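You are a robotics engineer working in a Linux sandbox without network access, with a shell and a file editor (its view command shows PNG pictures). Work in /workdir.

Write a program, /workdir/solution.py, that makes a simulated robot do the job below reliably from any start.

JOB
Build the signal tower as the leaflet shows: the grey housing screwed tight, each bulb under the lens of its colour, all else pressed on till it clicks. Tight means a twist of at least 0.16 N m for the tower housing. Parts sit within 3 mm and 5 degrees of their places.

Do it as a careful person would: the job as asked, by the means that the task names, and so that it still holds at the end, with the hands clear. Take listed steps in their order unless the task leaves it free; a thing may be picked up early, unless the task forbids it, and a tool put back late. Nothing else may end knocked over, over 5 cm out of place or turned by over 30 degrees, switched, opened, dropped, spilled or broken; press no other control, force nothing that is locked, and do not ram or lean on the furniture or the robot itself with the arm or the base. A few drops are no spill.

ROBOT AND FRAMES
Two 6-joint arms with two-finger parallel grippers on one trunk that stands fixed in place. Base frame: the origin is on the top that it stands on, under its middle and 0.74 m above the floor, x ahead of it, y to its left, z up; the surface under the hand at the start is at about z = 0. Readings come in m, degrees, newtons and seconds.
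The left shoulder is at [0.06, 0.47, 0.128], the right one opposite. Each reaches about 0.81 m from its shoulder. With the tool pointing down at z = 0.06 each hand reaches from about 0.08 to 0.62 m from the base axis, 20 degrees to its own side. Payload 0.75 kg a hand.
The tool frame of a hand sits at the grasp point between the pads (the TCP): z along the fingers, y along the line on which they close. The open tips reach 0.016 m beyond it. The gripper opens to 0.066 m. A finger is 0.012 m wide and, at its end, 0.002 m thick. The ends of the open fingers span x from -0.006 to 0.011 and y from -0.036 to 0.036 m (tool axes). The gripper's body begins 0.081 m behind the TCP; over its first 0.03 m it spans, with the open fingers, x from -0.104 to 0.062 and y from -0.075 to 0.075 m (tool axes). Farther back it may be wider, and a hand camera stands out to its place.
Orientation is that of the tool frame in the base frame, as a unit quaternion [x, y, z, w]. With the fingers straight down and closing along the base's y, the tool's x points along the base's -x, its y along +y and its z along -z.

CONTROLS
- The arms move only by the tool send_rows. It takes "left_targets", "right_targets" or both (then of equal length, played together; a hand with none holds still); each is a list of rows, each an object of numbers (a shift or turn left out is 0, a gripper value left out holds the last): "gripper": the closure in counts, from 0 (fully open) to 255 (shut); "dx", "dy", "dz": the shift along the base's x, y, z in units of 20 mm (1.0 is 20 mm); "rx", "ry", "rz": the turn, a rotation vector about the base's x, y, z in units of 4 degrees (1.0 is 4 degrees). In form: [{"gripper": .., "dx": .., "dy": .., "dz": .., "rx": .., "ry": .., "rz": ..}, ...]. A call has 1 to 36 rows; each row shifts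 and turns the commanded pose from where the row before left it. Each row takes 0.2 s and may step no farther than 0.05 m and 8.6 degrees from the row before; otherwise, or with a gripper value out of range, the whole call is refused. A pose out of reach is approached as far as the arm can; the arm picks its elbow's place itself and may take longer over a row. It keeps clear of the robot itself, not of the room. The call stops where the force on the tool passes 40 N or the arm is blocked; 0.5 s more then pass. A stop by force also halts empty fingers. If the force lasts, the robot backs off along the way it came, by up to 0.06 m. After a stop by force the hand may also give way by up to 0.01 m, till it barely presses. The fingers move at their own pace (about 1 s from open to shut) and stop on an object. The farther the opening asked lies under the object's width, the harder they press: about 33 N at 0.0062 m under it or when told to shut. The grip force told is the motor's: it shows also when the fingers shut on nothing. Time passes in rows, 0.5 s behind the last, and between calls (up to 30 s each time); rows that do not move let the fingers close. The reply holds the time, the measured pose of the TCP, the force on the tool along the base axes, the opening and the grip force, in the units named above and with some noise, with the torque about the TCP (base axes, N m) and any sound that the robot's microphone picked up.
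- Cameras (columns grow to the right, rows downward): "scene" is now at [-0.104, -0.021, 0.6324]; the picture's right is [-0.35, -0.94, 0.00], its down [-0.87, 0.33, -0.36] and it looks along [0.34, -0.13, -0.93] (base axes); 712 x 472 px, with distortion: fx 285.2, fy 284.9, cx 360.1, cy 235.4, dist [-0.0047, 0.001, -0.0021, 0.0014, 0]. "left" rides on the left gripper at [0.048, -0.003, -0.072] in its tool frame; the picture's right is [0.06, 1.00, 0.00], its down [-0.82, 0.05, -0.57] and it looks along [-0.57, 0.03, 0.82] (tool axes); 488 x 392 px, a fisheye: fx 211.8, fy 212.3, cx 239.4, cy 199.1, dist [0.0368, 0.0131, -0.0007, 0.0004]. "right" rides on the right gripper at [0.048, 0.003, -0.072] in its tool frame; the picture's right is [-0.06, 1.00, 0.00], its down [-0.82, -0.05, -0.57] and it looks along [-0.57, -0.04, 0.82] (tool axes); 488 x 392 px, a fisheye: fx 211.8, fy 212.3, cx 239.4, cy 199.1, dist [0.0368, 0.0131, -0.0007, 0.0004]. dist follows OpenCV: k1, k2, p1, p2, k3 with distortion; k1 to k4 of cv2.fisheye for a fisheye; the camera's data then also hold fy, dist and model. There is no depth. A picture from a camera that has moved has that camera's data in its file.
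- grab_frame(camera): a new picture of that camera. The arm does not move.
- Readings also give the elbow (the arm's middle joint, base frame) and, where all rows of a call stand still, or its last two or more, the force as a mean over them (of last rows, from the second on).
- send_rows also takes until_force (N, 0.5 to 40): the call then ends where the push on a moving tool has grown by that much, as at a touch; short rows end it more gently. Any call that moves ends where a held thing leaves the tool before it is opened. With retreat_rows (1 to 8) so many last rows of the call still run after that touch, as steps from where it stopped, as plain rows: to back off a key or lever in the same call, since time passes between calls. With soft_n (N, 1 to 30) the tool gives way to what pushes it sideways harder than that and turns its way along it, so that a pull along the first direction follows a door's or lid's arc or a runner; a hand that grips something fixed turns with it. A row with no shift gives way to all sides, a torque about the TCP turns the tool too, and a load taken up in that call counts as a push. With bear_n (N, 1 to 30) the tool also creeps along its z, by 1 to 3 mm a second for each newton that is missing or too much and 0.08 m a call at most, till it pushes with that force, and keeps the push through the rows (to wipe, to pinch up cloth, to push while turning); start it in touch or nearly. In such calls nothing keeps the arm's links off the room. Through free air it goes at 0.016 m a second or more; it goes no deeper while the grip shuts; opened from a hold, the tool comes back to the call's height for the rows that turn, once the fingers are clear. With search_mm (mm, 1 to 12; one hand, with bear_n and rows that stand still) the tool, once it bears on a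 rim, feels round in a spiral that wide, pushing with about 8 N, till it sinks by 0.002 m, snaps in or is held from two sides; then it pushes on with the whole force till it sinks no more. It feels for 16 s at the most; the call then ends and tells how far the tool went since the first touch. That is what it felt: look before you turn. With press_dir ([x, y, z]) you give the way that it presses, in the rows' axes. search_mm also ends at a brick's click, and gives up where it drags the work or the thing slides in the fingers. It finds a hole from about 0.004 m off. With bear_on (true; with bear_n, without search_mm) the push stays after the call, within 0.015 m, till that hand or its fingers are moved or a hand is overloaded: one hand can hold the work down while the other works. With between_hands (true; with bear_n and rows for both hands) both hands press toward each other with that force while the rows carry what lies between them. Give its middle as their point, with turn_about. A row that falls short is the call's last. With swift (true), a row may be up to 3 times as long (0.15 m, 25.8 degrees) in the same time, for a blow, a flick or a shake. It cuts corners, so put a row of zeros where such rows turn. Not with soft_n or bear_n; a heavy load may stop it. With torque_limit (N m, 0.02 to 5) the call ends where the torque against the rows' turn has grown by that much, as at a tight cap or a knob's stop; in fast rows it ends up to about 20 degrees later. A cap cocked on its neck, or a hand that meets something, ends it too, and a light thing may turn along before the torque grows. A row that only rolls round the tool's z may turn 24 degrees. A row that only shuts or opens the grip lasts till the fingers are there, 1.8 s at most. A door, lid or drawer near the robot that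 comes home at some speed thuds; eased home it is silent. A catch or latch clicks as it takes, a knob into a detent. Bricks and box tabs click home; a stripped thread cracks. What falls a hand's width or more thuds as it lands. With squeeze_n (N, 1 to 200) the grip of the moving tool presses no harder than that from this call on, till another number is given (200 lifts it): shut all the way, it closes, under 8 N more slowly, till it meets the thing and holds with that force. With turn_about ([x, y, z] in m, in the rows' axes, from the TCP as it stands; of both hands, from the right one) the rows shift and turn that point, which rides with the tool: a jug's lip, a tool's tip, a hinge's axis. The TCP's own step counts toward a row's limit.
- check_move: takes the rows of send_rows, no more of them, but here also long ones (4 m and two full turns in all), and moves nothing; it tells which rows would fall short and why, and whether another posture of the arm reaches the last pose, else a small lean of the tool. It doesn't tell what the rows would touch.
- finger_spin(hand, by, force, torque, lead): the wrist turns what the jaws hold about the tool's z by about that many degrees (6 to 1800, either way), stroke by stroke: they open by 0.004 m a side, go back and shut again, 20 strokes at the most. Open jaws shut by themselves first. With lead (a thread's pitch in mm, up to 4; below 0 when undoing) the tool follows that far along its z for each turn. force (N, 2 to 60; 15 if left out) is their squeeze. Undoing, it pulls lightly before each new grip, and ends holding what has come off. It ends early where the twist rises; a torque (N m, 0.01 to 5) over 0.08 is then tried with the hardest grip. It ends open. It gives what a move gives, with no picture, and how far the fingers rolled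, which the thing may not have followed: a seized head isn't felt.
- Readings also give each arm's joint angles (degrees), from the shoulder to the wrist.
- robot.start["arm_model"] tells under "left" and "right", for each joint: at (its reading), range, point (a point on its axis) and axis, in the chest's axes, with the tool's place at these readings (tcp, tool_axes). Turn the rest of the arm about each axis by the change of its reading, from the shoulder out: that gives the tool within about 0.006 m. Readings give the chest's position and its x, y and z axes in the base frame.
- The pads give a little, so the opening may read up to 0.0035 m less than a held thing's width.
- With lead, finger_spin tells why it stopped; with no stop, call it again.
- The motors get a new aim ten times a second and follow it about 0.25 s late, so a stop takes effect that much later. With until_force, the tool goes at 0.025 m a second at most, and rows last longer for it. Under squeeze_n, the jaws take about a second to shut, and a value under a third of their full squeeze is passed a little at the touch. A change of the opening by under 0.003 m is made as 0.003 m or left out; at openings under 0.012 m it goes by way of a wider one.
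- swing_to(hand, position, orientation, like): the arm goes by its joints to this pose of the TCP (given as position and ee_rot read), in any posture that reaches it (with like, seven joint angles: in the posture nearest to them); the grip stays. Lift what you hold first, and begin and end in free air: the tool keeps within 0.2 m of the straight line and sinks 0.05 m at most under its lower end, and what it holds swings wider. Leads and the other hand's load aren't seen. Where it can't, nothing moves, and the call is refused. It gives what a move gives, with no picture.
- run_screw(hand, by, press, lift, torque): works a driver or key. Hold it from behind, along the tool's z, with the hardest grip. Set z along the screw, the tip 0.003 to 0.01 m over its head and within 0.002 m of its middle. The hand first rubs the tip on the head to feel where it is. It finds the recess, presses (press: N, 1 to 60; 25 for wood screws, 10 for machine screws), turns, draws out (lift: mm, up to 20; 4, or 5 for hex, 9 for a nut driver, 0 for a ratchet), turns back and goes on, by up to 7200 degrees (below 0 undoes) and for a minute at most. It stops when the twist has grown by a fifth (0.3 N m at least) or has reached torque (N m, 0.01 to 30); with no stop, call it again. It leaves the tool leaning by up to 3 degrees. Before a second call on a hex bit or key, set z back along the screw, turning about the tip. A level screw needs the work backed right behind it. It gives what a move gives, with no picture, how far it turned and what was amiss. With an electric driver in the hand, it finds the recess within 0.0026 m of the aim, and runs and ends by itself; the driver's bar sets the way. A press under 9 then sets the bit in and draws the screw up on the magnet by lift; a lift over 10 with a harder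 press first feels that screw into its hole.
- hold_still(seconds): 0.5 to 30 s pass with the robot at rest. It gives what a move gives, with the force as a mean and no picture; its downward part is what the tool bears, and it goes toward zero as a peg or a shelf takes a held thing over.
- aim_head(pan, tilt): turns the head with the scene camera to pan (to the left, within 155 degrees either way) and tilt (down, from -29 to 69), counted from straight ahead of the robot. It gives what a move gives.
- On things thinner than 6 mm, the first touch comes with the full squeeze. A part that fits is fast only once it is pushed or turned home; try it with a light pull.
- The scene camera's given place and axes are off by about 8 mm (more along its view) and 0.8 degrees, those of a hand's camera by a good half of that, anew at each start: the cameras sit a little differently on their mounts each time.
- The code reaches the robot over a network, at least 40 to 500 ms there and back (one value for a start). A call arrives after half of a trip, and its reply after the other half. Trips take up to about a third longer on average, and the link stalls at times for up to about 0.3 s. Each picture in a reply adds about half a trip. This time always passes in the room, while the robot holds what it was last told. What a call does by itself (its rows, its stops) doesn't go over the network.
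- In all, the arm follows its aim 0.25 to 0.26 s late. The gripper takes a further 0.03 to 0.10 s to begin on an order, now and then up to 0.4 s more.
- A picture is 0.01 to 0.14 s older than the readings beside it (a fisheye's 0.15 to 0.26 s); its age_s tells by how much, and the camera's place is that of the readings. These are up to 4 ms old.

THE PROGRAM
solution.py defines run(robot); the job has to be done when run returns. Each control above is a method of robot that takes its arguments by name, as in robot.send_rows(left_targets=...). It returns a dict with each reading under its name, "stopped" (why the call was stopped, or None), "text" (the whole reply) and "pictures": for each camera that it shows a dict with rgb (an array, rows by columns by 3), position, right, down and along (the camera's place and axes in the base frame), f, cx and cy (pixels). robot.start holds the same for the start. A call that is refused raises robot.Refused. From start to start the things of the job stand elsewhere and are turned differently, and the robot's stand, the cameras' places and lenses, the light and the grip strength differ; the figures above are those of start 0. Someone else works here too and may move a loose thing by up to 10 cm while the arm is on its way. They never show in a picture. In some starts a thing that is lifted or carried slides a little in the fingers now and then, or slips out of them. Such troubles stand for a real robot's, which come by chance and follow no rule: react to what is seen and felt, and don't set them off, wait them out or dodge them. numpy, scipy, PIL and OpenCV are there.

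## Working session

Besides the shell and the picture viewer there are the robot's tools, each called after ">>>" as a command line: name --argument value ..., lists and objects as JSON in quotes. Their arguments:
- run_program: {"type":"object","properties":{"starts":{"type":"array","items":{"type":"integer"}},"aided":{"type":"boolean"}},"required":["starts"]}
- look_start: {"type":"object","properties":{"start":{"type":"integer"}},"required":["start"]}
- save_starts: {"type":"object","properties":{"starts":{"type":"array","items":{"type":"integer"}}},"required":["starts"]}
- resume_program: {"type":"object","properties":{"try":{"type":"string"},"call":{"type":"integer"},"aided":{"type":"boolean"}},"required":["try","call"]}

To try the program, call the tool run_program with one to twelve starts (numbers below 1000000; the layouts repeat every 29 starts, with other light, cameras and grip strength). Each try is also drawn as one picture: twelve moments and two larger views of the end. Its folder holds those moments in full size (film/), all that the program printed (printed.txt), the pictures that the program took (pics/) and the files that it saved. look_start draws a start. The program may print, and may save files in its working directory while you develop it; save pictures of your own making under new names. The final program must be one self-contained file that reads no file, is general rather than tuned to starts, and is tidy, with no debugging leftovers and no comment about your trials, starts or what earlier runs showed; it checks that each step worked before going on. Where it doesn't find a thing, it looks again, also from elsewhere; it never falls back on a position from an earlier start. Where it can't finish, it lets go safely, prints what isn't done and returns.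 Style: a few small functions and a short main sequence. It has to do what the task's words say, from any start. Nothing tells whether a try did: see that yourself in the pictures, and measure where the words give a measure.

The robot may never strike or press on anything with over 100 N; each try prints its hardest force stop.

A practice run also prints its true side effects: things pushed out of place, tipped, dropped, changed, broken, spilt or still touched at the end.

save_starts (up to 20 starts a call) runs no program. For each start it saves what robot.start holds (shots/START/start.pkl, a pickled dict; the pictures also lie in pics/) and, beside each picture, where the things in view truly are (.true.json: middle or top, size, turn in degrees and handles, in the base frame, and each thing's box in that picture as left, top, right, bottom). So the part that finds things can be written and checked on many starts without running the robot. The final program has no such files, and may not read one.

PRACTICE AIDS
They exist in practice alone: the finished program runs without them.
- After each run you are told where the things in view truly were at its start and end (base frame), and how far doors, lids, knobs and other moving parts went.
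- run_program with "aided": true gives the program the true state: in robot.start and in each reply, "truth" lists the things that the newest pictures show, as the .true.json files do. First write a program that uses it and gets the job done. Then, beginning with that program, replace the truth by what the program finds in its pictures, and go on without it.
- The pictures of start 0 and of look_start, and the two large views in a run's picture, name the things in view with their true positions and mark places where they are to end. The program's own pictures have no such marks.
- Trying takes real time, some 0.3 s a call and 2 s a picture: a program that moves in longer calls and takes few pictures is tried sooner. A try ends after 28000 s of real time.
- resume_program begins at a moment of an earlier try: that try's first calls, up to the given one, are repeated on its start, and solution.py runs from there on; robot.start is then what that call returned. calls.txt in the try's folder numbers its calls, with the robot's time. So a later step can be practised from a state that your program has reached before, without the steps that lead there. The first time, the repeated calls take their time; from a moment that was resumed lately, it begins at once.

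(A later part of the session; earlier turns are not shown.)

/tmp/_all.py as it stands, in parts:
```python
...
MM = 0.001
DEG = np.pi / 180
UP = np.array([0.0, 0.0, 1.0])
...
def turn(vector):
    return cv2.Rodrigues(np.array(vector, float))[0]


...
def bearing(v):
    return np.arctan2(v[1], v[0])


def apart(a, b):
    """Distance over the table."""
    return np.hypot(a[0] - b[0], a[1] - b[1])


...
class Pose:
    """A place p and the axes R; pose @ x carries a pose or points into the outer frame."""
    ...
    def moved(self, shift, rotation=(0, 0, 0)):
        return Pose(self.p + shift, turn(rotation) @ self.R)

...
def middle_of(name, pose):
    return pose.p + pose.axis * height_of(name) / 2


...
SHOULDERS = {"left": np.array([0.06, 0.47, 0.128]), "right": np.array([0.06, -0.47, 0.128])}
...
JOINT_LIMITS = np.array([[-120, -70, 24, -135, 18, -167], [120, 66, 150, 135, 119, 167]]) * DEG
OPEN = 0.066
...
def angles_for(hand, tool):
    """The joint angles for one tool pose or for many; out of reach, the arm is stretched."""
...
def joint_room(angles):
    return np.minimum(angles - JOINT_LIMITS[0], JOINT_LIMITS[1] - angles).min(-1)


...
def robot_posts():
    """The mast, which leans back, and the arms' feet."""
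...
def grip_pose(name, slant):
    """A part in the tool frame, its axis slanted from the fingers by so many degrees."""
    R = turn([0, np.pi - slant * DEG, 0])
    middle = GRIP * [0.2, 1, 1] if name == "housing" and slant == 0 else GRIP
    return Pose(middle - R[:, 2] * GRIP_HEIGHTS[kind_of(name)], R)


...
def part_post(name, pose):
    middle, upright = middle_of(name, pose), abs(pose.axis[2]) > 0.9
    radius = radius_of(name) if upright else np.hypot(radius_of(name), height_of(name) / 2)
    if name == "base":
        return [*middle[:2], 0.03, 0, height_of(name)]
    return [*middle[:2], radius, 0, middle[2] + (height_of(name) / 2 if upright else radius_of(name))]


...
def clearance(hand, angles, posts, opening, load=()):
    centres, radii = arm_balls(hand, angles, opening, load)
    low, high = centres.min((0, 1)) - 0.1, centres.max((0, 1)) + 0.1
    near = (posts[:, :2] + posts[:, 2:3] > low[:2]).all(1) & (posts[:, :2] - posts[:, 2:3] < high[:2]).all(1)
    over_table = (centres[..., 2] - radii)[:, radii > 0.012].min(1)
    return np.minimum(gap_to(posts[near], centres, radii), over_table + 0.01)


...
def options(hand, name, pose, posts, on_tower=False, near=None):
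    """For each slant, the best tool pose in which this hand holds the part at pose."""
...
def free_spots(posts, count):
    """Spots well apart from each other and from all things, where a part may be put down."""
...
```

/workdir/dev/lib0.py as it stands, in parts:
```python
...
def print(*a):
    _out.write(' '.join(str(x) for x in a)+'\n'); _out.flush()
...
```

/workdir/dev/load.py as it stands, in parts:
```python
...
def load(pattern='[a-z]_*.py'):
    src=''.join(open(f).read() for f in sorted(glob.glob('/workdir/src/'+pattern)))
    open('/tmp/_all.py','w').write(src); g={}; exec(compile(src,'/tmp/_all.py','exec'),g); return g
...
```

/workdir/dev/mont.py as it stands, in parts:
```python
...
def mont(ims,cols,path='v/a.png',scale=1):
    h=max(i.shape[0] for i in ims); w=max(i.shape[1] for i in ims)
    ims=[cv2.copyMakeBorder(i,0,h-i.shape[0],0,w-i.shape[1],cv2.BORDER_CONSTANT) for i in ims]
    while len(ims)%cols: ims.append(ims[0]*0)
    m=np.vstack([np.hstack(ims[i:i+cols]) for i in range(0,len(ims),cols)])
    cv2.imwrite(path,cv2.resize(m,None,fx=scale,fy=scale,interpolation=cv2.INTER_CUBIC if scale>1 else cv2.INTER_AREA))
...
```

```bash
cd /workdir; grep -n "checkpoint" runs/015_start21/out.txt; awk '/checkpoint green bulb call/{f=1} f' runs/015_start21/out.txt | cut -c1-260 | head -120
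```

```text
65:== checkpoint survey call 44 t 87 real 205
106:== checkpoint housing call 67 t 122 real 317
141:== checkpoint housing done call 95 t 171 real 483
182:== checkpoint green bulb call 118 t 211 real 612
212:== checkpoint green bulb done call 128 t 227 real 681
265:== checkpoint green lens call 157 t 272 real 836
296:== checkpoint green lens done call 167 t 297 real 974
== checkpoint green bulb call 118 t 211 real 612
  #119 t212 l 5r push_test  F [ 3.   0.1 11.5] Tz -0.18 w 14.7 
   at [ 0.1 -0.7  8.6] [-0.7  0.7  0.3]
  #120 t213 l 1r push_test  F [ 1.8  1.2 13.6] Tz -0.23 w 14.7 
   at [ 0.2 -1.   8.6] [-0.9  0.7  0.4]
  #121 LOOK left 0.2s gb:0.94[ 6.3 -0.6  1.6]tilt 1.1/2.0 hou:0.69[ 4.5 -1.3  0.4]tilt 0.2/0.0 bas:0.78 | held gb [ 4.7 -0.1  9.1] sl -55.2 y -0.3 slip 0.92 0.0
  #122 t214 l 1r relax  F [ 5.7 -9.7  2. ] Tz 0.06 w 14.7 
  #123 t222 l 3r push_test {'bear_n': 25, 'search_mm': 5, 'press_dir': [0, 0, -1]} F [-0.2 -0.6  0.4] Tz -0.01 w 15.0 stopped in row 3 (left hand): it sank and bears again, or is held from two sides; the commanded pose is now the measured one heard: snap stopp
   at [ 4.  -1.   1.1] [-2.2  1.3  0.4]
right_ee_rot: [-0.025, 1.0, -0.009, 0.002]
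right_wrist_force: [-0.1, -0.2, -1.1]
right_mean force: [-0.36, 0.1, 0.0]
right_torque: [0.0, 0.01, -0.03]
right_gripper_width: 0.0658
right_gripper_force: 0.1
right_joint angles: [0.8, -24.3, 0.0, 109.1, -1.0, 95.1, -2.3]
right_elbow: [-0.0089, -0.4709, 0.426]
left joints allow a turn about the tool's z of: [50.0, -290.0]
the left tool went since the first touch: [0.0037, -0.001, -0.0072]
chest position: [0.0, -0.0, 0.1282]
chest axes: [[1.0, 0.0, 0.0], [0.0, 1.0, 0.0], [0.0, 0.0, 1.0]]
head pan, tilt: [0.0, 64.9]
heard: snap
stopped in row 3 (left hand): it sank and bears again, or is held from two sides; the commanded pose is now the measured one
  #124 LOOK left 0.2s gb:0.86[ 5.7 -0.9  1.9]tilt 2.2/1.0 hou:0.60[ 4.7 -1.3  0.4]tilt 0.2/0.0 bas:0.78 | held gb [ 3.6  0.  10.3] sl -55.4 y -0.2 slip 0.78 1.4
  #125 t223 l 1r relax  F [  6.2 -11.1   1. ] Tz -0.16 w 15.0 
  #126 t225 l 1r grip  F [-0.7 -0.1  0. ] Tz 0.01 w 39.8 
  #127 t227 l 7r follow  F [ 0.3 -1.7 -0.4] Tz 0.13 w 39.8 
      miss [-0.2  1.  -3.1] dq [ 20  24  66 -58  -5  -8] q [-56  35  71 -54  95 114]
  #128 LOOK left 0.1s rl:0.88 gb:0.59[ 4.3 -1.6  1.2]tilt 0.6/0.0 hou:0.90
== checkpoint green bulb done call 128 t 227 real 681
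PLAN green lens at [ 233.4 -222.7    0. ] right 0 cost 0.1 None 0.0s
  #129 t233 l 26r follow  F [1.5 0.3 0.7] Tz 0.03 w 39.8 
      miss [-0.7 -1.  -0.3] dq [  9 -47  42 -40 -45 -86] q [  0 -25 110   0  95   0]
  #130 t236 r 13r follow  F [ 1.4  1.3 -2.5] Tz 0.06 w 65.8 
      miss [-0.6  0.8 -5.2] dq [  21   85   14   -5  -42 -187] q [ 55  -6 119   0  66  -5]
  #131 LOOK right 0.1s gl:0.93[ 4.  -3.2 -0.4]tilt 0.0/0.0 cov:0.99 buz:0.96 fin:1.00
  #132 t238 r 7r follow  F [-1.4 -1.6 -1.1] Tz -0.03 w 65.8 
      miss [-0.9  0.4 -1.5] dq [  15   21    9    5  -21 -158] q [ 55   1 126   0  53  -5]
  #133 t240 r 4r follow  F [-0.6 -1.1  0.2] Tz 0.02 w 65.8 
      miss [-0.9 -0.  -0.9] dq [  14   17    0   -2    8 -171] q [ 55   1 126   0  53  -5]
  #134 t241 r 4r follow  F [-0.3 -0.7 -2. ] Tz 0.01 w 65.8 
      miss [ 0.2  0.6 -0.6] dq [  -4   14   -3   12  -17 -181] q [ 55   1 126   0  53  -5]
  #135 t242 r 4r follow  F [ 1.9  3.1 -0.7] Tz -0.01 w 65.8 
      miss [ 0.  -0.2 -0.7] dq [  -2   20   -9   -2   13 -145] q [ 55   1 126   0  53  -5]
  #136 LOOK right 0.1s gl:0.84[ 4.1 -3.3 -0.4]tilt 0.0/0.0 cov:0.94 buz:0.95 fin:1.00
  #137 t244 r 4r follow  F [-0.4  0.7 -1. ] Tz 0.03 w 65.8 
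      miss [-0.5  0.3  0.3] dq [   0   -7    1   20    3 -191] q [ 55   2 127   0  51  -5]
  #138 t245 r 4r follow  F [ 1.   1.6 -1.4] Tz -0.05 w 65.8 
      miss [0.3 0.3 0.1] dq [   6    3   -7  -13    0 -139] q [ 55   2 127   0  51  -5]
  #139 t247 r 4r follow  F [-0.1 -1.5 -1.5] Tz 0.00 w 65.8 
      miss [-0.6 -0.3  0.2] dq [   6   -4   -1   -1   21 -172] q [ 55   2 127   0  51  -5]
  #140 t248 r 4r follow  F [-1.6 -2.4 -1.5] Tz 0.02 w 65.8 
      miss [-0.3  0.   0.2] dq [   6    4  -11   -1   24 -157] q [ 55   2 127   0  51  -5]
  #141 LOOK right 0.1s gl:0.83[ 4.  -3.1 -0.4]tilt 0.0/0.0 cov:0.99 buz:0.95 fin:1.00
  #142 t250 r 1r grip  F [-2.5 -3.5 -0.2] Tz 0.00 w 48.6 
  #143 t252 r 8r follow  F [ 2.4  2.1 -1.8] Tz 0.00 w 48.6 
      miss [ 0.8 -0.7 -0.1] dq [ -23   -1    3    7   -2 -193] q [ 55  -5 119   0  66  -7]
  #144 LOOK right 0.2s gl:0.99[ 3.4 -3.   1.5]tilt 0.6/0.0 rl:0.81 cov:0.98 buz:0.95 | held gl [ 3.7 -0.  10.9] sl 0.1 y 0.2 slip 0.97 0.0
  #145 t256 r 13r follow  F [-1.3 -8.1 -5.5] Tz -0.01 w 48.6 
      miss [-1.3 -2.2  0.2] dq [   1 -107  195   19  -79 -164] q [ 76  44  31   0 105   1]
  #146 t258 r 6r follow  F [-0.3 -0.8 -1.9] Tz -0.07 w 48.4 
      miss [-0.6 -2.3 -2.9] dq [   3  -39  126   -9  -40 -148] q [76 41 42  0 97  1]
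  #147 LOOK right 0.3s gl:0.98[ 4.3 -2.1  2.9]tilt 0.8/1.0 yl:0.97 hou:0.90 bas:0.90 buz:0.96 | held gl [ 3.8 -0.1 14.4] sl 0.2 y 0.2 slip 0.90 3.0
  #148 t260 r 7r follow  F [-0.6  2.2 -1.3] Tz -0.05 w 48.4 
      miss [ 0.1 -1.7 -4.7] dq [ -17   15   67   25  -25 -170] q [76 26 67  0 87  1]
  #149 t262 r 6r follow  F [ 1.6 10.3  2.4] Tz -0.01 w 48.4 
      miss [ 0.8 -0.4 -5.6] dq [  -6   68   -3  -11    5 -154] q [76 27 73  0 80  1]
  #150 t263 r 4r follow  F [ 0.8  1.7 -1.4] Tz -0.02 w 48.4 
      miss [ 0.3 -0.7 -1.2] dq [   0    1   21  -13   -9 -132] q [76 27 73  0 80  1]
  #151 t264 r 4r follow  F [1.3 8.  0.1] Tz -0.03 w 48.4 
      miss [-0.6 -1.3 -0.9] dq [   0    3   13    9   24 -136] q [76 27 73  0 80  1]
  #152 t266 r 4r follow  F [0.9 6.4 0.8] Tz -0.01 w 48.4 
      miss [ 0.4 -1.3 -0.8] dq [  -6   -6   26   -5    2 -123] q [76 27 73  0 80  1]
  #153 LOOK right 0.2s gl:0.95[ 3.7 -3.9  3.1]tilt 0.7/1.0 yl:0.93 bas:0.76 | held gl [ 3.8 -0.1 14.5] sl -0.0 y 0.2 slip 0.93 0.0
  #154 t268 r 4r follow  F [-0.5 -1.3 -1.9] Tz 0.03 w 48.4 
      miss [-0.2 -0.4 -0.3] dq [   5    3    2  -10    9 -151] q [76 27 73  0 79  1]
  #155 t269 r 4r follow  F [1.  7.9 0.9] Tz -0.02 w 48.4 
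      miss [-0.3  0.3 -0.4] dq [  -3    1    7   17  -15 -181] q [76 27 73  0 79  1]
  #156 t270 r 4r follow  F [2.1 4.8 0.1] Tz -0.04 w 48.4 
      miss [-0.4 -0.1 -0.3] dq [   1   -3   11    8   -8 -143] q [76 27 73  0 79  1]
  #157 t272 r 4r follow  F [ 0.1  0.4 -2.4] Tz -0.01 w 48.4 
      miss [ 0.1 -1.1  0.1] dq [   1    0   -1  -12   32 -123] q [76 27 73  0 79  1]
== checkpoint green lens call 157 t 272 real 836
  #158 t273 r 5r push_test  F [ 1.2  6.8 15.7] Tz 0.04 w 48.4 
   at [-0.3 -1.   4.7] [-0.  -0.1  1.2]
  #159 t274 r 1r push_test  F [ 1.6  5.9 17.3] Tz 0.08 w 48.4 
   at [-0.4 -1.   4.7] [ 0.3 -0.1  1.2]
  #160 LOOK right 0.2s gl:0.95[ 3.6 -2.4  2.7]tilt 0.3/0.0 yl:0.92 bas:0.75 | held gl [ 3.9 -0.1 14.4] sl -0.2 y 0.2 slip 0.94 0.0
  #161 t275 r 1r relax  F [1.3 5.1 3. ] Tz -0.02 w 48.4 
  #162 t292 r 3r push_test {'bear_n': 25, 'search_mm': 5, 'press_dir': [0, 0, -1]} F [-1.6 23.3 10.9] Tz -0.06 w 48.4 
   at [ 0.4 -1.3  3. ] [ 3.1 -0.1  4. ]
[-0.5, -26.6, 0.0, 112.1, 0.3, 95.0, 0.9]
left_elbow: [-0.0209, 0.4692, 0.4231]
right_position: [0.1709, 0.0069, 0.1048]
right_ee_rot: [-0.646, 0.762, 0.019, 0.028]
right_wrist_force: [-1.6, 23.3, 10.9]
right_mean force: [-0.83, -0.9, 11.52]
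right_torque: [-0.02, 0.01, -0.06]
right_gripper_width: 0.0484
right_gripper_force: 33.4
right_joint angles: [77.0, 25.8, 0.0, 77.4, -0.2, 73.1, -3.6]
right_elbow: [0.1011, -0.2909, 0.372]
right joints allow a turn about the tool's z of: [180.0, -170.0]
the right tool went since the first touch: [0.0006, -0.0008, -0.0009]
chest position: [0.0, -0.0, 0.1282]
chest axes: [[1.0, 0.0, 0.0001], [0.0, 1.0, 0.0], [-0.0001, 0.0, 1.0]]
head pan, tilt: [0.0, 64.9]
  #163 LOOK right 0.2s gl:0.94[ 3.  -3.5  2.3]tilt 0.7/1.0 yl:0.95 bas:0.63 | held gl [ 4.4 -0.  13.5] sl -3.4 y 0.1 slip 0.86 1.0
  #164 t293 r 1r relax  F [-1.8 20.7  5. ] Tz -0.04 w 48.4 
  #165 t295 r 1r grip  F [1.4 4.6 1. ] Tz 0.02 w 65.6 
  #166 t297 r 7r follow  F [-1.4 -5.8 -3.1] Tz 0.03 w 65.6 
      miss [ 10.3 -13.1  -8.1] dq [-130  -36  207  -69   56   25] q [76 23 70  1 84 -3]
  #167 LOOK right 0.1s gl:0.89[ 3.6 -3.   3.1]tilt 0.3/0.0 yl:0.95 bas:0.81 buz:0.98 fin:0.90
== checkpoint green lens done call 167 t 297 real 974
left joint err [-0.3  1.  -1.6 -0.2 -0.6  0.2] mount [ 6.  -4.7 -9.9]
right joint err [-1.1 -0.4  0.7  1.2  0.4  0.1] mount [ 1.1  4.7 -5. ]
base [173.7  -1.8   0. ] leaflet [440.8  58.7]
```

```bash
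cd /workdir; cat > dev/t_crop.py <<'EOF'
import sys; sys.path.insert(0,'dev'); from mont import mont
import json,cv2,numpy as np
ims=[]
for s,n in eval(sys.argv[1]):
    best=None
    for c in ('scene','left','right'):
        T={t['name']:t for t in json.load(open(f'shots/{s}/pics/000_{c}.true.json'))['things']}
        if n in T:
            b=T[n]['box'] if 'box' in T[n] else [v for k,v in T[n].items() if 'box' in k][0]; sz=b[2]-b[0]+b[3]-b[1]
            if best is None or sz>best[0]: best=(sz,c,b,T[n])
    sz,c,b,t=best; im=cv2.imread(f'shots/{s}/pics/000_{c}.png'); cx,cy=(b[0]+b[2])/2,(b[1]+b[3])/2; k=3.5 if 'bulb' in n else 1.8
    M=np.array([[k,0,210-cx*k],[0,k,210-cy*k]]); o=cv2.warpAffine(im,M,(420,420),flags=cv2.INTER_CUBIC); cv2.putText(o,f'{s} {n} {c}',(3,14),0,0.5,(0,255,255),1); ims.append(o)
    print(s,n,t['centre'],t.get('yaw'))
mont(ims,3)
EOF
python3 dev/t_crop.py "[(8,'tower housing'),(12,'yellow bulb'),(14,'yellow bulb'),(15,'red bulb'),(19,'red bulb'),(26,'yellow bulb')]"; cat dev/mont.py
```

```text
import pickle,cv2,numpy as np,sys
def mont(ims,cols,path='v/a.png',scale=1):
    h=max(i.shape[0] for i in ims); w=max(i.shape[1] for i in ims)
    ims=[cv2.copyMakeBorder(i,0,h-i.shape[0],0,w-i.shape[1],cv2.BORDER_CONSTANT) for i in ims]
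    while len(ims)%cols: ims.append(ims[0]*0)
    m=np.vstack([np.hstack(ims[i:i+cols]) for i in range(0,len(ims),cols)])
    cv2.imwrite(path,cv2.resize(m,None,fx=scale,fy=scale,interpolation=cv2.INTER_CUBIC if scale>1 else cv2.INTER_AREA))
if __name__=='__main__':
    L=pickle.load(open(sys.argv[1]+'/log.pkl','rb'))
    idx=eval(sys.argv[2]); cols=int(sys.argv[3]); sc=float(sys.argv[4]); crop=eval(sys.argv[5]) if len(sys.argv)>5 else None
    ims=[]
    for i in idx:
        if i>=len(L): break
        im=L[i]['pic']['rgb'][:,:,::-1].copy()
        if crop: im=im[crop[1]:crop[3],crop[0]:crop[2]].copy()
        im=cv2.resize(im,None,fx=sc,fy=sc,interpolation=cv2.INTER_CUBIC if sc>1 else cv2.INTER_AREA)
        cv2.putText(im,f"{i} {L[i]['tag']}",(3,14),0,0.45,(0,255,255),1); ims.append(im)
    mont(ims,cols)Traceback (most recent call last):
  File "/workdir/dev/t_crop.py", line 9, in <module>
    b=T[n]['box'] if 'box' in T[n] else [v for k,v in T[n].items() if 'box' in k][0]; sz=b[2]-b[0]+b[3]-b[1]
                                        ~~~~~~~~~~~~~~~~~~~~~~~~~~~~~~~~~~~~~~~~~^^^
IndexError: list index out of range
```

View /workdir/v/a.png

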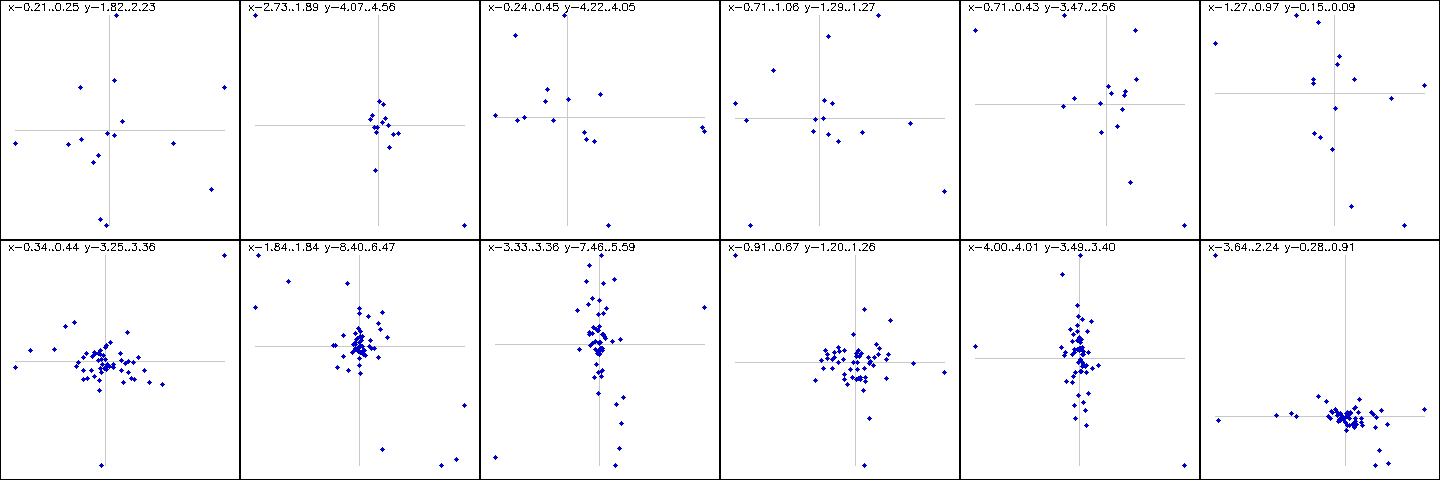

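```bash
cd /workdir; python3 -c "
import json;d=json.load(open('shots/8/pics/000_scene.true.json'));print(d.keys());print(d['things'][0])"
```

```text
dict_keys(['time_s', 'things'])
{'name': 'tower housing', 'centre': [0.145, -0.189, 0.023], 'size': [0.05, 0.05, 0.045], 'yaw': 109.0, 'tilt': 0, 'foot_top_z': [0.0, 0.045], 'box': [489, 286, 524, 318]}
```

```bash
cd /workdir; sed -i "s/        if n in T:/        if n in T and 'box' in T[n]:/; s/if 'box' in T\[n\] else \[v for k,v in T\[n\].items() if 'box' in k\]\[0\]//" dev/t_crop.py; python3 dev/t_crop.py "[(8,'tower housing'),(12,'yellow bulb'),(14,'yellow bulb'),(15,'red bulb'),(19,'red bulb'),(26,'yellow bulb')]"
```

```text
8 tower housing [0.145, -0.189, 0.023] 109.0
12 yellow bulb [0.139, 0.338, 0.008] 111.0
14 yellow bulb [0.274, 0.255, 0.008] -54.0
15 red bulb [0.024, 0.084, 0.008] 23.0
19 red bulb [0.209, 0.218, 0.008] 140.0
26 yellow bulb [0.281, 0.139, 0.008] 14.0
```

View /workdir/v/a.png

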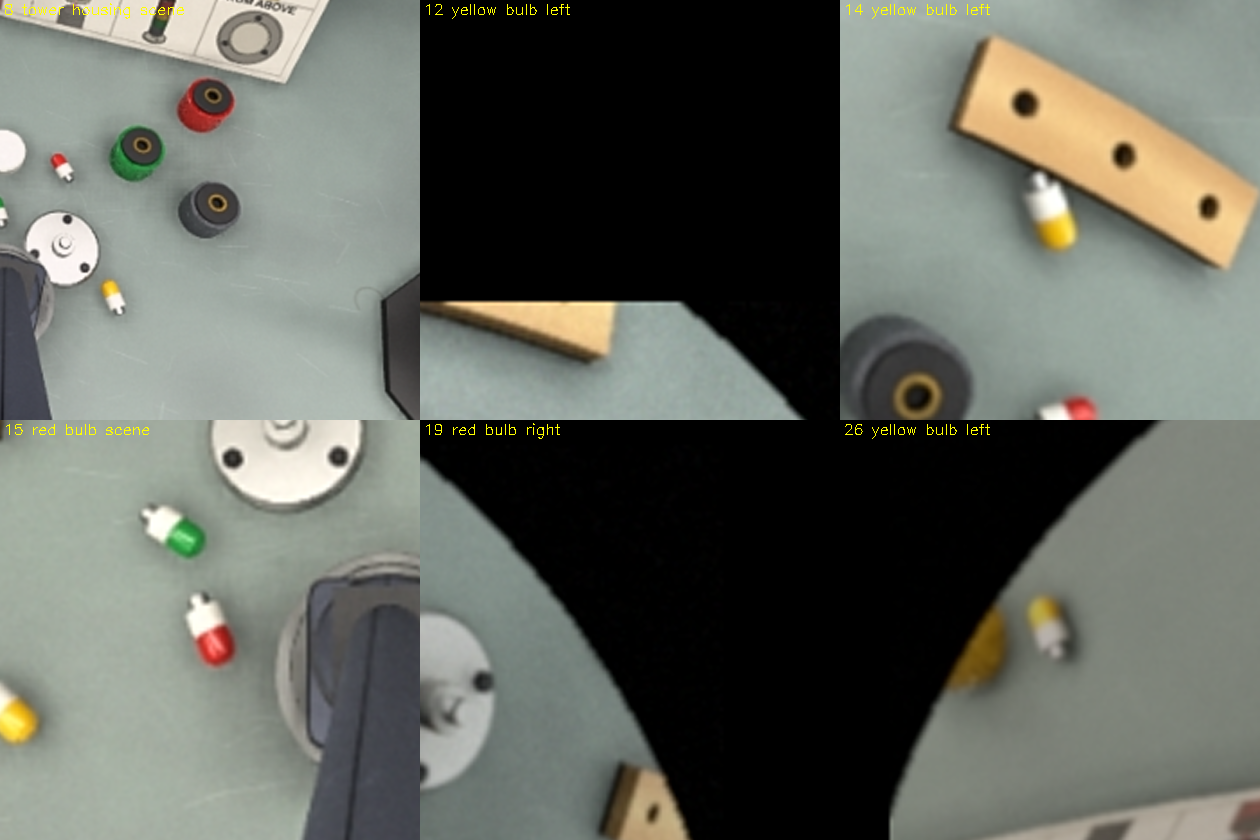

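```bash
cd /workdir; cat > dev/t_tight.py <<'EOF'
import sys; sys.path.insert(0,'dev'); from load import *
import numpy as np,time,os
g=load('[a-f]_*.py'); globals().update(g); np.set_printoptions(precision=1,suppress=True,linewidth=200)
LAY=pickle.load(open('dev/layouts.pkl','rb'))
SEATS={"housing":22,"green bulb":60.3,"green lens":62,"yellow bulb":100.3,"yellow lens":102,"red bulb":140.3,"red lens":142,"buzzer":182,"cover":208}
for s,name in [(12,'yellow bulb'),(14,'yellow bulb'),(15,'red bulb'),(19,'red bulb'),(26,'yellow bulb')]:
    P,fixed=LAY[s]; P={n:Pose(*v) for n,v in P.items()}; fixed=robot_posts()+fixed[17:]
    for n,z in SEATS.items():
        if n==name: break
        P[n]=Pose([*P['base'].p[:2],z*MM])
    posts=np.array(fixed+[part_post(a,p) for a,p in P.items() if a!=name]); m=middle_of(name,P[name])
    d=apart(posts.T,m)-posts[:,2]; print(s,name,m*1e3,'heading',round(bearing(P[name].axis)/DEG),'base',P['base'].p[:2]*1e3,'near',[(round(d[k]*1e3),posts[k]*1e3) for k in np.argsort(d)[:2]])
    for hand in SHOULDERS:
      for op in (0.04,0.028):
        out=[]
        for sl in (58,70,90,110,128):
            best=None
            for roll in (0,15,-15,30,-30,180,195,165,210,150):
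                tool=None
                # tool with y horizontal rolled about the bulb's axis
                for az in np.arange(0,360,15):
                    t=P[name]@Pose((0,0,0),turn(UP*az*DEG))@grip_pose(name,sl).inv
                    if t.R[2,2]>-0.5: continue
                    a=np.array([angles_for(hand,t),angles_for(hand,t.moved(UP*0.075))]); room=joint_room(a).min()
                    if room<=0: continue
                    gap=clearance(hand,a,posts,op).min(); r=round(np.arcsin(t.R[2,1])/DEG)
                    if abs(r)<=31 and (best is None or gap-abs(r)*1e-4>best[0]): best=(gap-abs(r)*1e-4,round(gap*1e3),r)
                break
            out.append((sl,best and best[1:]))
        if any(o[1] for o in out): print('   ',hand,op,out)
EOF
python3 dev/t_tight.py
```

```text
12 yellow bulb [139.1 337.8   7.9] heading -72 base [171.9  49.6] near [(27, array([185., 314.,  25.,   0.,  17.])), (43, array([185.3, 288. ,  25. ,   0. ,  17. ]))]
    left 0.04 [(58, (9, -30)), (70, (7, -30)), (90, None), (110, None), (128, None)]
    left 0.028 [(58, (10, -30)), (70, (7, -30)), (90, None), (110, None), (128, None)]
14 yellow bulb [274.2 255.1   7.9] heading 24 base [169.8  99.8] near [(14, array([235.1, 255.9,  25. ,   0. ,  17. ])), (18, array([240.3, 281.4,  25. ,   0. ,  17. ]))]
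    left 0.04 [(58, (-1, 0)), (70, (1, -30)), (90, (1, -30)), (110, (1, -30)), (128, (1, -30))]
    left 0.028 [(58, (2, 0)), (70, (3, -15)), (90, (4, -30)), (110, (4, -30)), (128, (1, -30))]
15 red bulb [23.8 83.9  7.9] heading -144 base [122.5  52.3] near [(41, array([ 0.,  0., 46.,  0., 20.])), (47, array([  0.,   0.,  40.,   0., 120.]))]
    left 0.04 [(58, (-23, -15)), (70, (-18, -15)), (90, (6, -15)), (110, (15, -15)), (128, (6, -15))]
    left 0.028 [(58, (-23, -15)), (70, (-18, -15)), (90, (10, -15)), (110, (15, -15)), (128, (6, -15))]
    right 0.04 [(58, (-28, -30)), (70, (-42, 15)), (90, (-23, 0)), (110, (-22, 15)), (128, (-30, 30))]
    right 0.028 [(58, (-28, -30)), (70, (-42, 15)), (90, (-23, 0)), (110, (-22, 15)), (128, (-30, 30))]
19 red bulb [209.1 217.9   7.9] heading -48 base [270.5 100.8] near [(60, array([283.5, 258.2,  25. ,   0. ,  17. ])), (75, array([283.3, 284.2,  25. ,   0. ,  17. ]))]
    left 0.04 [(58, (-1, 30)), (70, (7, -15)), (90, (34, -15)), (110, (32, -15)), (128, None)]
    left 0.028 [(58, (3, 30)), (70, (7, -15)), (90, (37, -15)), (110, (34, 0)), (128, None)]
    right 0.04 [(58, (-11, -30)), (70, (8, -30)), (90, None), (110, None), (128, None)]
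    right 0.028 [(58, (-11, -30)), (70, (8, -30)), (90, None), (110, None), (128, None)]
26 yellow bulb [280.8 139.    7.9] heading -168 base [120.5  99.3] near [(43, array([269. ,  72. ,  25. ,   0. ,  45.1])), (99, array([420.1, 140.8,  40. ,   0. ,  55. ]))]
    left 0.04 [(58, (4, -15)), (70, (8, -15)), (90, (22, -30)), (110, (-6, -15)), (128, (-22, 0))]
    left 0.028 [(58, (9, -15)), (70, (12, -15)), (90, (26, -30)), (110, (-6, -15)), (128, (-22, 0))]
    right 0.04 [(58, (-15, 15)), (70, (-14, 15)), (90, (-19, 30)), (110, None), (128, None)]
    right 0.028 [(58, (-13, 15)), (70, (-9, 15)), (90, (-18, 30)), (110, None), (128, None)]
```

```bash
cd /workdir; cat > dev/t_tight2.py <<'EOF'
exec(open('dev/t_tight.py').read().split("for s,name in")[0])
for s,name in [(12,'yellow bulb'),(14,'yellow bulb'),(15,'red bulb'),(19,'red bulb'),(26,'yellow bulb')]:
    P,fixed=LAY[s]; P={n:Pose(*v) for n,v in P.items()}; fixed=robot_posts()+fixed[17:]; tower=['base']
    for n,z in SEATS.items():
        if n==name: break
        P[n]=Pose([*P['base'].p[:2],z*MM]); tower.append(n)
    posts=np.array(fixed+[part_post(a,p) for a,p in P.items() if a!=name]); off=np.array(fixed+[part_post(a,p) for a,p in P.items() if a!=name and a not in tower])
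    seat=Pose([*P['base'].p[:2],z*MM]); f=lambda o:{int(k):round(float(v.cost),1) for k,v in o.items()}
    print(s,name)
    for h in SHOULDERS: print('  ',h,'take',f(options(h,name,P[name],posts)),'seat',f(options(h,name,seat,off,True)))
    print('   spots',[list(np.round(p[:2]*100).astype(int).tolist()) for p in free_spots(posts,10)])
EOF
python3 dev/t_tight2.py
```

```text
12 yellow bulb
   left take {} seat {-52: 0.7, 15: 0.1, 45: 0.5, -45: 0.5, -58: 0.7, 52: 0.6, 58: 0.6, -15: 0.0, -30: 0.2, 0: 0.0, 30: 0.3}
   right take {} seat {15: 0.2, 45: 0.5, -45: 0.5, -58: 0.7, 52: 0.6, 58: 0.7, -52: 0.6, -15: 0.0, -30: 0.2, 0: 0.2, 30: 0.3}
   spots [[30, -2], [26, -8], [14, -10], [34, -10], [22, -14], [38, -16], [16, -18], [42, -22], [16, -26], [30, -16]]
14 yellow bulb
   left take {} seat {-45: 0.5, 30: 0.3, -52: 0.7, 58: 0.6, 15: 0.0, -58: 0.7, 52: 0.5, -30: 0.2, 45: 0.5, 0: 0.0, -15: 0.0}
   right take {} seat {-45: 0.5, 30: 0.4, 15: 0.3, -52: 0.6, 58: 0.7, 52: 0.6, -58: 0.7, 45: 0.5, -30: 0.2}
   spots [[14, -10], [32, -12], [22, -14], [28, -18], [34, -26], [34, -4], [14, -18], [38, -32], [14, 0], [30, -34]]
15 red bulb
   left take {} seat {58: 0.6, -30: 0.2, 0: 0.0, 52: 0.6, -58: 0.7, -52: 0.6, -45: 0.5, 45: 0.5, 30: 0.3, 15: 0.2, -15: 0.1}
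   right take {} seat {-52: 0.6, 45: 0.5, 0: 0.2, -30: 0.2, 30: 0.4, -45: 0.5, -58: 0.7, 15: 0.2, 58: 0.7, 52: 0.6, -15: 0.1}
   spots [[28, -2], [28, -10], [24, -16], [30, -20], [18, -20], [24, -24], [36, -26], [14, -26], [20, -30], [28, -30]]
19 red bulb
   left take {} seat {-45: 0.5, 58: 0.6, 52: 0.6, -58: 0.7, -15: 0.0, -30: 0.2, 30: 0.3, -52: 0.6, 0: 0.0, 45: 0.5, 15: 0.2}
   right take {} seat {58: 0.7, 52: 0.6, 30: 0.4, -52: 0.6, -58: 0.7, 45: 0.6, -30: 0.2, -45: 0.3}
   spots [[16, 0], [24, -4], [14, -8], [32, -2], [14, 8], [16, -16], [14, 16], [40, 14], [18, -24], [14, 24]]
26 yellow bulb
   left take {} seat {-45: 0.5, 30: 0.3, -58: 0.7, 0: 0.0, 58: 0.6, -52: 0.7, -30: 0.2, 52: 0.5, 45: 0.5, -15: 0.1, 15: 0.1}
   right take {} seat {30: 0.4, -52: 0.6, -45: 0.5, 45: 0.5, -30: 0.2, 52: 0.6, 58: 0.7, 15: 0.3, -58: 0.7}
   spots [[30, -18], [28, -6], [36, -22], [26, 22], [42, -26], [30, -26], [36, -30], [30, -34], [42, -34], [28, 34]]
```

```bash
cd /workdir; cat > dev/t_tight3.py <<'EOF'
exec(open('dev/t_tight.py').read().split("for s,name in")[0])
st=pickle.load(open('shots/0/start.pkl','rb')); print([j['range'] for j in st['arm_model']['left']['joints']] if 'joints' in st['arm_model']['left'] else st['arm_model']['left'])
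for s,name in eval(sys.argv[1]):
    P,fixed=LAY[s]; P={n:Pose(*v) for n,v in P.items()}; fixed=robot_posts()+fixed[17:]
    for n,z in SEATS.items():
        if n==name: break
        P[n]=Pose([*P['base'].p[:2],z*MM])
    posts=np.array(fixed+[part_post(a,p) for a,p in P.items() if a!=name]); hand='left'; print(s)
    for sl in (45,58,70,90,110,128,-45,-58,-70,-90,-110,-128):
        out=[]
        for az in np.arange(0,360,15):
            t=P[name]@Pose((0,0,0),turn(UP*az*DEG))@grip_pose(name,sl).inv; r=round(np.arcsin(t.R[2,1])/DEG)
            if t.R[2,2]>-0.5 or abs(r)>16: continue
            a=np.array([angles_for(hand,t),angles_for(hand,t.moved(UP*0.075))]); rm=np.minimum(a-JOINT_LIMITS[0],JOINT_LIMITS[1]-a).min(0)
            out.append('r%d j%d:%d g%d'%(r,rm.argmin()+1,rm.min()/DEG,clearance(hand,a,posts,0.03).min()*1e3))
        print('  ',sl,' | '.join(out))
EOF
python3 dev/t_tight3.py "[(12,'yellow bulb'),(15,'red bulb'),(19,'red bulb'),(26,'yellow bulb')]"
```

```text
{'at': [-0.13, -3.96, 0.0, 99.13, -0.03, 85.48, -0.21], 'range': [[-175.0, 175.0], [-104.0, 70.0], [0.0, 0.0], [2.0, 178.0], [-175.0, 175.0], [-105.0, 126.0], [-175.0, 175.0]], 'point': [[0.06, 0.47, -0.048], [0.06, 0.47, 0.0], [0.06, 0.47, 0.0], [0.0987, 0.4701, 0.3034], [0.2979, 0.4705, 0.2854], [0.3975, 0.4707, 0.2764], [0.3963, 0.4708, 0.1716]], 'axis': [[0.0, 0.0, -1.0], [-0.0022, 1.0, 0.0], [0.0, 0.0, 0.0], [-0.0022, 1.0, 0.0], [-0.9959, -0.0022, 0.0902], [-0.0022, 1.0, 0.0005], [0.0114, -0.0005, 0.9999]], 'slides': [False, False, False, False, False, False, False], 'tcp': [0.3953, 0.4709, 0.0767], 'tool_axes': [[-0.9999, 0.0007, 0.0106], [0.0007, 1.0, 0.0005], [-0.0106, 0.0005, -0.9999]]}
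12
   45 r15 j6:7 g-6 | r0 j6:-9 g0 | r-15 j6:-2 g3
   58 r15 j6:9 g-3 | r0 j6:-8 g3 | r-15 j6:-2 g6
   70 r15 j3:7 g0 | r0 j6:-6 g5 | r-15 j6:-1 g3
   90 r15 j3:-4 g-19 | r0 j3:-7 g-22 | r-15 j3:-8 g-22
   110 r15 j3:-15 g-22 | r0 j3:-19 g-24 | r-15 j3:-21 g-33
   128 r15 j3:-24 g-41 | r0 j3:-30 g-36 | r-15 j3:-33 g-41
   -45 r0 j3:19 g-11 | r15 j3:18 g-13 | r-15 j3:20 g-13
   -58 r0 j3:12 g0 | r15 j3:11 g4 | r-15 j3:14 g-6
   -70 r0 j3:5 g2 | r15 j3:4 g6 | r-15 j3:7 g-4
   -90 r0 j3:-6 g6 | r15 j3:-7 g6 | r-15 j3:-3 g1
   -110 r0 j3:-18 g-20 | r15 j3:-20 g-27 | r-15 j3:-14 g-8
   -128 r0 j3:-29 g-36 | r15 j3:-31 g-37 | r-15 j3:-23 g-37
15
   45 r15 j5:4 g-48 | r0 j1:11 g-30 | r-15 j6:2 g-23
   58 r15 j5:13 g-45 | r0 j1:14 g-37 | r-15 j6:3 g-23
   70 r15 j1:22 g-42 | r0 j1:17 g-30 | r-15 j6:6 g-18
   90 r15 j1:29 g-22 | r0 j1:24 g-1 | r-15 j6:17 g9
   110 r15 j1:37 g-21 | r0 j5:21 g-7 | r-15 j5:2 g15
   128 r15 j3:31 g-23 | r0 j5:21 g-16 | r-15 j5:9 g5
   -45 r0 j1:11 g-30 | r15 j1:7 g-23 | r-15 j5:4 g-47
   -58 r0 j1:14 g-35 | r15 j1:9 g-23 | r-15 j5:13 g-46
   -70 r0 j1:17 g-34 | r15 j1:11 g-22 | r-15 j1:21 g-42
   -90 r0 j1:24 g-16 | r15 j1:18 g4 | r-15 j1:28 g-22
   -110 r0 j5:21 g-4 | r15 j5:2 g18 | r-15 j1:37 g-22
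   -128 r0 j5:21 g-16 | r15 j5:8 g6 | r-15 j3:31 g-23
19
   45 r15 j6:-7 g-3 | r0 j6:-7 g-28 | r-15 j6:5 g-36
   58 r15 j6:-7 g15 | r0 j6:-6 g-9 | r-15 j6:6 g-22
   70 r15 j6:-6 g17 | r0 j6:-5 g15 | r-15 j6:8 g7
   90 r15 j6:-5 g20 | r0 j6:-1 g30 | r-15 j6:15 g36
   110 r15 j6:-2 g24 | r0 j5:3 g33 | r-15 j3:7 g33
   128 r15 j4:-11 g19 | r0 j3:-8 g27 | r-15 j3:-4 g26
   -45 r0 j5:13 g-28 | r15 j5:10 g-36 | r-15 j5:13 g-16
   -58 r0 j5:24 g-19 | r15 j5:22 g-27 | r-15 j5:25 g-6
   -70 r0 j3:35 g-19 | r15 j5:32 g-22 | r-15 j3:34 g0
   -90 r0 j3:20 g1 | r15 j3:23 g-6 | r-15 j3:18 g19
   -110 r0 j5:4 g31 | r15 j3:8 g35 | r-15 j3:3 g23
   -128 r0 j3:-7 g32 | r15 j3:-3 g29 | r-15 j3:-9 g23
26
   45 r15 j2:37 g-17 | r0 j3:34 g-5 | r-15 j6:16 g3
   58 r15 j2:40 g-13 | r0 j5:33 g-2 | r-15 j5:19 g8
   70 r15 j5:40 g-9 | r0 j5:31 g0 | r-15 j5:12 g11
   90 r15 j5:33 g-4 | r0 j5:36 g6 | r-15 j5:17 g17
   110 r15 j5:24 g-15 | r0 j5:40 g-8 | r-15 j5:36 g-6
   128 r15 j5:16 g-24 | r0 j5:27 g-22 | r-15 j2:36 g-22
   -45 r0 j3:34 g-22 | r15 j3:25 g-22 | r-15 j2:37 g-22
   -58 r0 j5:33 g-17 | r15 j5:19 g-14 | r-15 j2:39 g-16
   -70 r0 j5:31 g-3 | r15 j5:12 g0 | r-15 j5:40 g-11
   -90 r0 j5:36 g3 | r15 j5:17 g14 | r-15 j5:34 g-5
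   -110 r0 j6:37 g11 | r15 j6:20 g20 | r-15 j5:25 g3
   -128 r0 j5:27 g-8 | r15 j6:11 g-3 | r-15 j5:16 g-20
```

```bash
cd /workdir; cat > dev/t_tight4.py <<'EOF'
exec(open('dev/t_tight.py').read().split("for s,name in")[0])
print([(s,np.round(LAY[s][0]['base'][0][:2]*100).astype(int).tolist()) for s in range(29) if np.hypot(*LAY[s][0]['base'][0][:2])<0.135])
for s in eval(sys.argv[1]):
    P,fixed=LAY[s]; P={n:Pose(*v) for n,v in P.items()}; fixed=robot_posts()+fixed[17:]
    off=np.array(fixed+[part_post(a,p) for a,p in P.items() if a not in('housing','base')]); seat=Pose([*P['base'].p[:2],0.022])
    for hand in SHOULDERS:
        a=np.tile(angles_for(hand,seat@grip_pose('housing',0).inv),(23,1)); a[:,5]=np.linspace(-165,165,23)*DEG
        print(s,hand,np.round(a[0]/DEG),np.round(clearance(hand,a,off,OPEN)*1e3).astype(int))
EOF
python3 dev/t_tight4.py "[8]"; python3 - <<'EOF'
import cv2,sys
sys.path.insert(0,'/workdir/dev'); from mont import mont
mont([cv2.imread(f'/workdir/shots/8/pics/000_{c}.png') for c in ('scene','right')],2,'/workdir/v/a.png',1.2)
EOF
```

```text
[(8, [7, -5]), (15, [12, 5]), (27, [12, 5])]
8 left [ -89.   37.   66.   -0.   76. -165.] [-17 -21 -21 -16  -9   0  -1  -7  -7   0  -2 -11 -17 -21 -21 -16  -9  -7 -22 -22 -22 -18  -2]
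8 right [  88.   18.   98.    0.   64. -165.] [-17 -21 -20 -16  -6 -12 -22 -22 -22 -18  -3 -13 -17 -21 -20 -16  -6   2  -3  -8  -6   1  -3]
```

View /workdir/v/a.png

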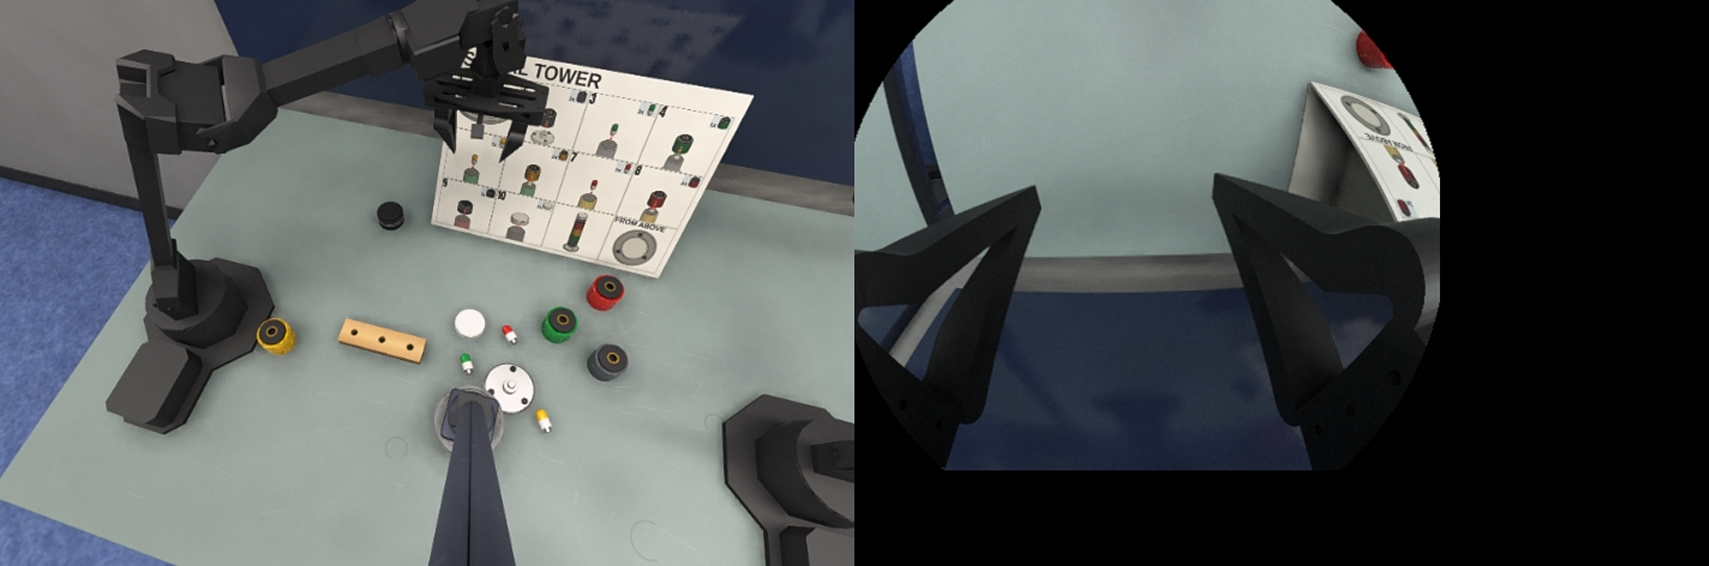

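```bash
cd /workdir; sed -n '1,141p' runs/015_start21/out.txt | grep -v "^      miss" | cut -c1-170 | sed -n '1,20p;62,110p'
```

```text
  #1 t3 l 8r follow  F [ 3.9 -0.4  1.8] Tz -0.04 w 66.0 
  #2 t5 r 7r follow  F [ 1.3 -0.7  1.7] Tz 0.01 w 66.0 
  #4 LOOK scene 0.0s
  #6 LOOK scene 0.1s yl:1.00 gl:0.95 bas:1.00 buz:1.00 hou:0.97 gb:0.97 cov:1.00 yb:1.00 rb:0.98
  #8 LOOK scene 0.1s gl:0.96 yl:1.00 bas:1.00 hou:0.97 buz:1.00 gb:0.96 cov:1.00 yb:0.97 rb:0.98
  #9 t17 l 10r follow  F [ 3.4 -2.1  1.1] Tz 0.02 w 66.0 
  #10 LOOK left 0.1s yl:0.72 gb:0.93 yb:0.96 rb:0.97 buz:1.00 fin:0.97
  #11 t20 l 11r follow  F [ 1.8 -2.  -0.1] Tz 0.00 w 66.0 
  #12 LOOK left 0.1s yl:0.99 buz:0.95 bas:1.00 fin:0.90
  #13 t22 l 10r follow  F [-1.5  0.9 -2.3] Tz 0.01 w 66.0 
  #14 LOOK left 0.1s yl:0.99 gb:0.95 bas:1.00 buz:1.00 fin:0.89
  #15 t27 l 18r follow  F [-2.5 -0.6 -2.3] Tz -0.01 w 66.0 
  #16 LOOK left 0.1s rb:1.00 yb:0.93 gb:0.90 fin:1.00
  #17 t29 l 8r follow  F [ 3.7 -1.2  4. ] Tz 0.01 w 66.0 
  #18 t32 r 10r follow  F [ 0.4  0.5 -2.1] Tz -0.02 w 66.0 
  #19 LOOK right 0.2s gl:0.75 cov:1.00 hou:1.00 fin:1.00
  #20 t35 r 11r follow  F [-1.5 -0.6 -2.8] Tz 0.04 w 66.0 
  #21 LOOK right 0.1s yl:0.90 hou:0.90 bas:1.00 buz:1.00 fin:0.95
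  #22 t38 r 10r follow  F [-0.1 -1.8 -0.9] Tz -0.03 w 66.0 
  #23 LOOK right 0.1s gl:0.93 bas:1.00 cov:1.00 fin:0.96
  #61 t115 r 4r follow  F [ -0.5  -7.2 -13.1] Tz 0.06 w 48.8 
  #62 t116 r 4r follow  F [0.2 6.4 1.9] Tz 0.01 w 48.8 
  #63 t117 r 3r follow  F [2.  8.7 1.5] Tz -0.03 w 48.8 
  #64 t119 r 4r follow  F [-0.7 -1.8 -2.4] Tz -0.01 w 48.8 
  #65 LOOK right 0.2s rl:0.80 hou:0.92[ 5.3 -2.1  2.8]tilt 0.4/2.0 bas:1.00 | held hou [ 0.7 -0.1 11.4] sl 0.7 y -0.0 slip 0.83 1.4
  #66 t120 r 4r follow  F [-0.8 -1.  -2.4] Tz 0.00 w 48.6 
  #67 t122 r 3r follow  F [ 0.  -2.6 -1.4] Tz 0.00 w 48.6 
== checkpoint housing call 67 t 122 real 317
  #68 t123 r 4r screw_on  F [ 1.3 -1.7 16.1] Tz 0.00 w 48.6 
  #69 t124 r 1r grip {'squeeze_n': 14} F [-1.9 -7.2 10.9] Tz 0.01 w 49.1 
  #70 t128 r 15r screw_on {'torque_limit': 0.25} F [ 0.7 -1.  11.9] Tz 0.02 w 49.1 
  #71 t132 r 16r screw_on  F [0.  7.6 1.5] Tz 0.01 w 66.0 
  #72 t134 r 4r follow  F [1.1 6.5 0.3] Tz 0.00 w 66.0 
  #73 t136 r 1r grip {'squeeze_n': 14} F [2.2 8.5 4. ] Tz -0.02 w 48.6 
  #74 t139 r 15r screw_on {'torque_limit': 0.25} F [2.2 7.3 3.7] Tz 0.03 w 48.6 
  #75 t143 r 16r screw_on  F [ 2.  10.1  1.3] Tz 0.03 w 65.6 
  #76 t145 r 4r follow  F [-0.9 -3.2 -1.7] Tz -0.06 w 65.6 
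  #77 t146 r 1r grip {'squeeze_n': 14} F [-1.8 -2.2 -0.8] Tz 0.02 w 49.1 
  #78 t150 r 15r screw_on {'torque_limit': 0.25} F [1.7 7.9 0.7] Tz 0.06 w 48.6 
  #79 t154 r 16r screw_on  F [ 0.3  5.1 -0.3] Tz 0.06 w 65.6 
  #80 t155 r 4r follow  F [ 0.1 -2.2 -1.1] Tz 0.03 w 65.6 
  #81 t157 r 1r grip {'squeeze_n': 14} F [ 0.4 -3.4  1. ] Tz 0.02 w 49.3 
  #82 t158 r 15r screw_on {'torque_limit': 0.25} F [-0.7 -0.9  7. ] Tz -0.10 w 49.3 stopped in row 7 (right hand): the torque grew by the amount asked; the commanded pose
  #83 t160 r 3r screw_on  F [1.7 7.5 2.2] Tz 0.00 w 66.0 
  #84 t161 r 4r follow  F [-0.4  1.   0.7] Tz -0.02 w 66.0 
  #85 t163 r 1r grip  F [-1.4 -5.3 -0.6] Tz 0.01 w 48.8 
  #86 t164 r 1r tighten  F [-1.4 -6.8 -0.8] Tz 0.20 w 48.8 
  #87 t164 r 1r tighten  F [-1.  -6.3  0. ] Tz 0.25 w 48.8 
  #88 t165 r 1r tighten  F [-0.1  0.9  0.1] Tz 0.26 w 48.8 
  #89 t166 r 1r tighten  F [ 0.1 -0.4 -0.8] Tz 0.30 w 48.8 
  #90 t167 r 1r tighten  F [-0.3 -0.5 -0.6] Tz 0.31 w 48.8 
  #91 t168 r 1r tighten  F [ 1.  -0.5 -0.4] Tz 0.59 w 48.8 
turned 1091.862045694226
  #92 t168 r 1r relax  F [-1.4 -5.1  0.2] Tz -0.32 w 48.8 
  #93 t169 r 1r grip  F [ 0.1 -3.  -0.1] Tz -0.05 w 65.8 
  #94 t171 r 7r follow  F [-0.2 -6.4 -1.5] Tz 0.04 w 65.8 
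  #95 LOOK right 0.1s yl:0.96 hou:0.96[ 4.9 -2.8  0.8]tilt 0.1/0.0 bas:0.92 buz:0.97 fin:1.00
== checkpoint housing done call 95 t 171 real 483
```

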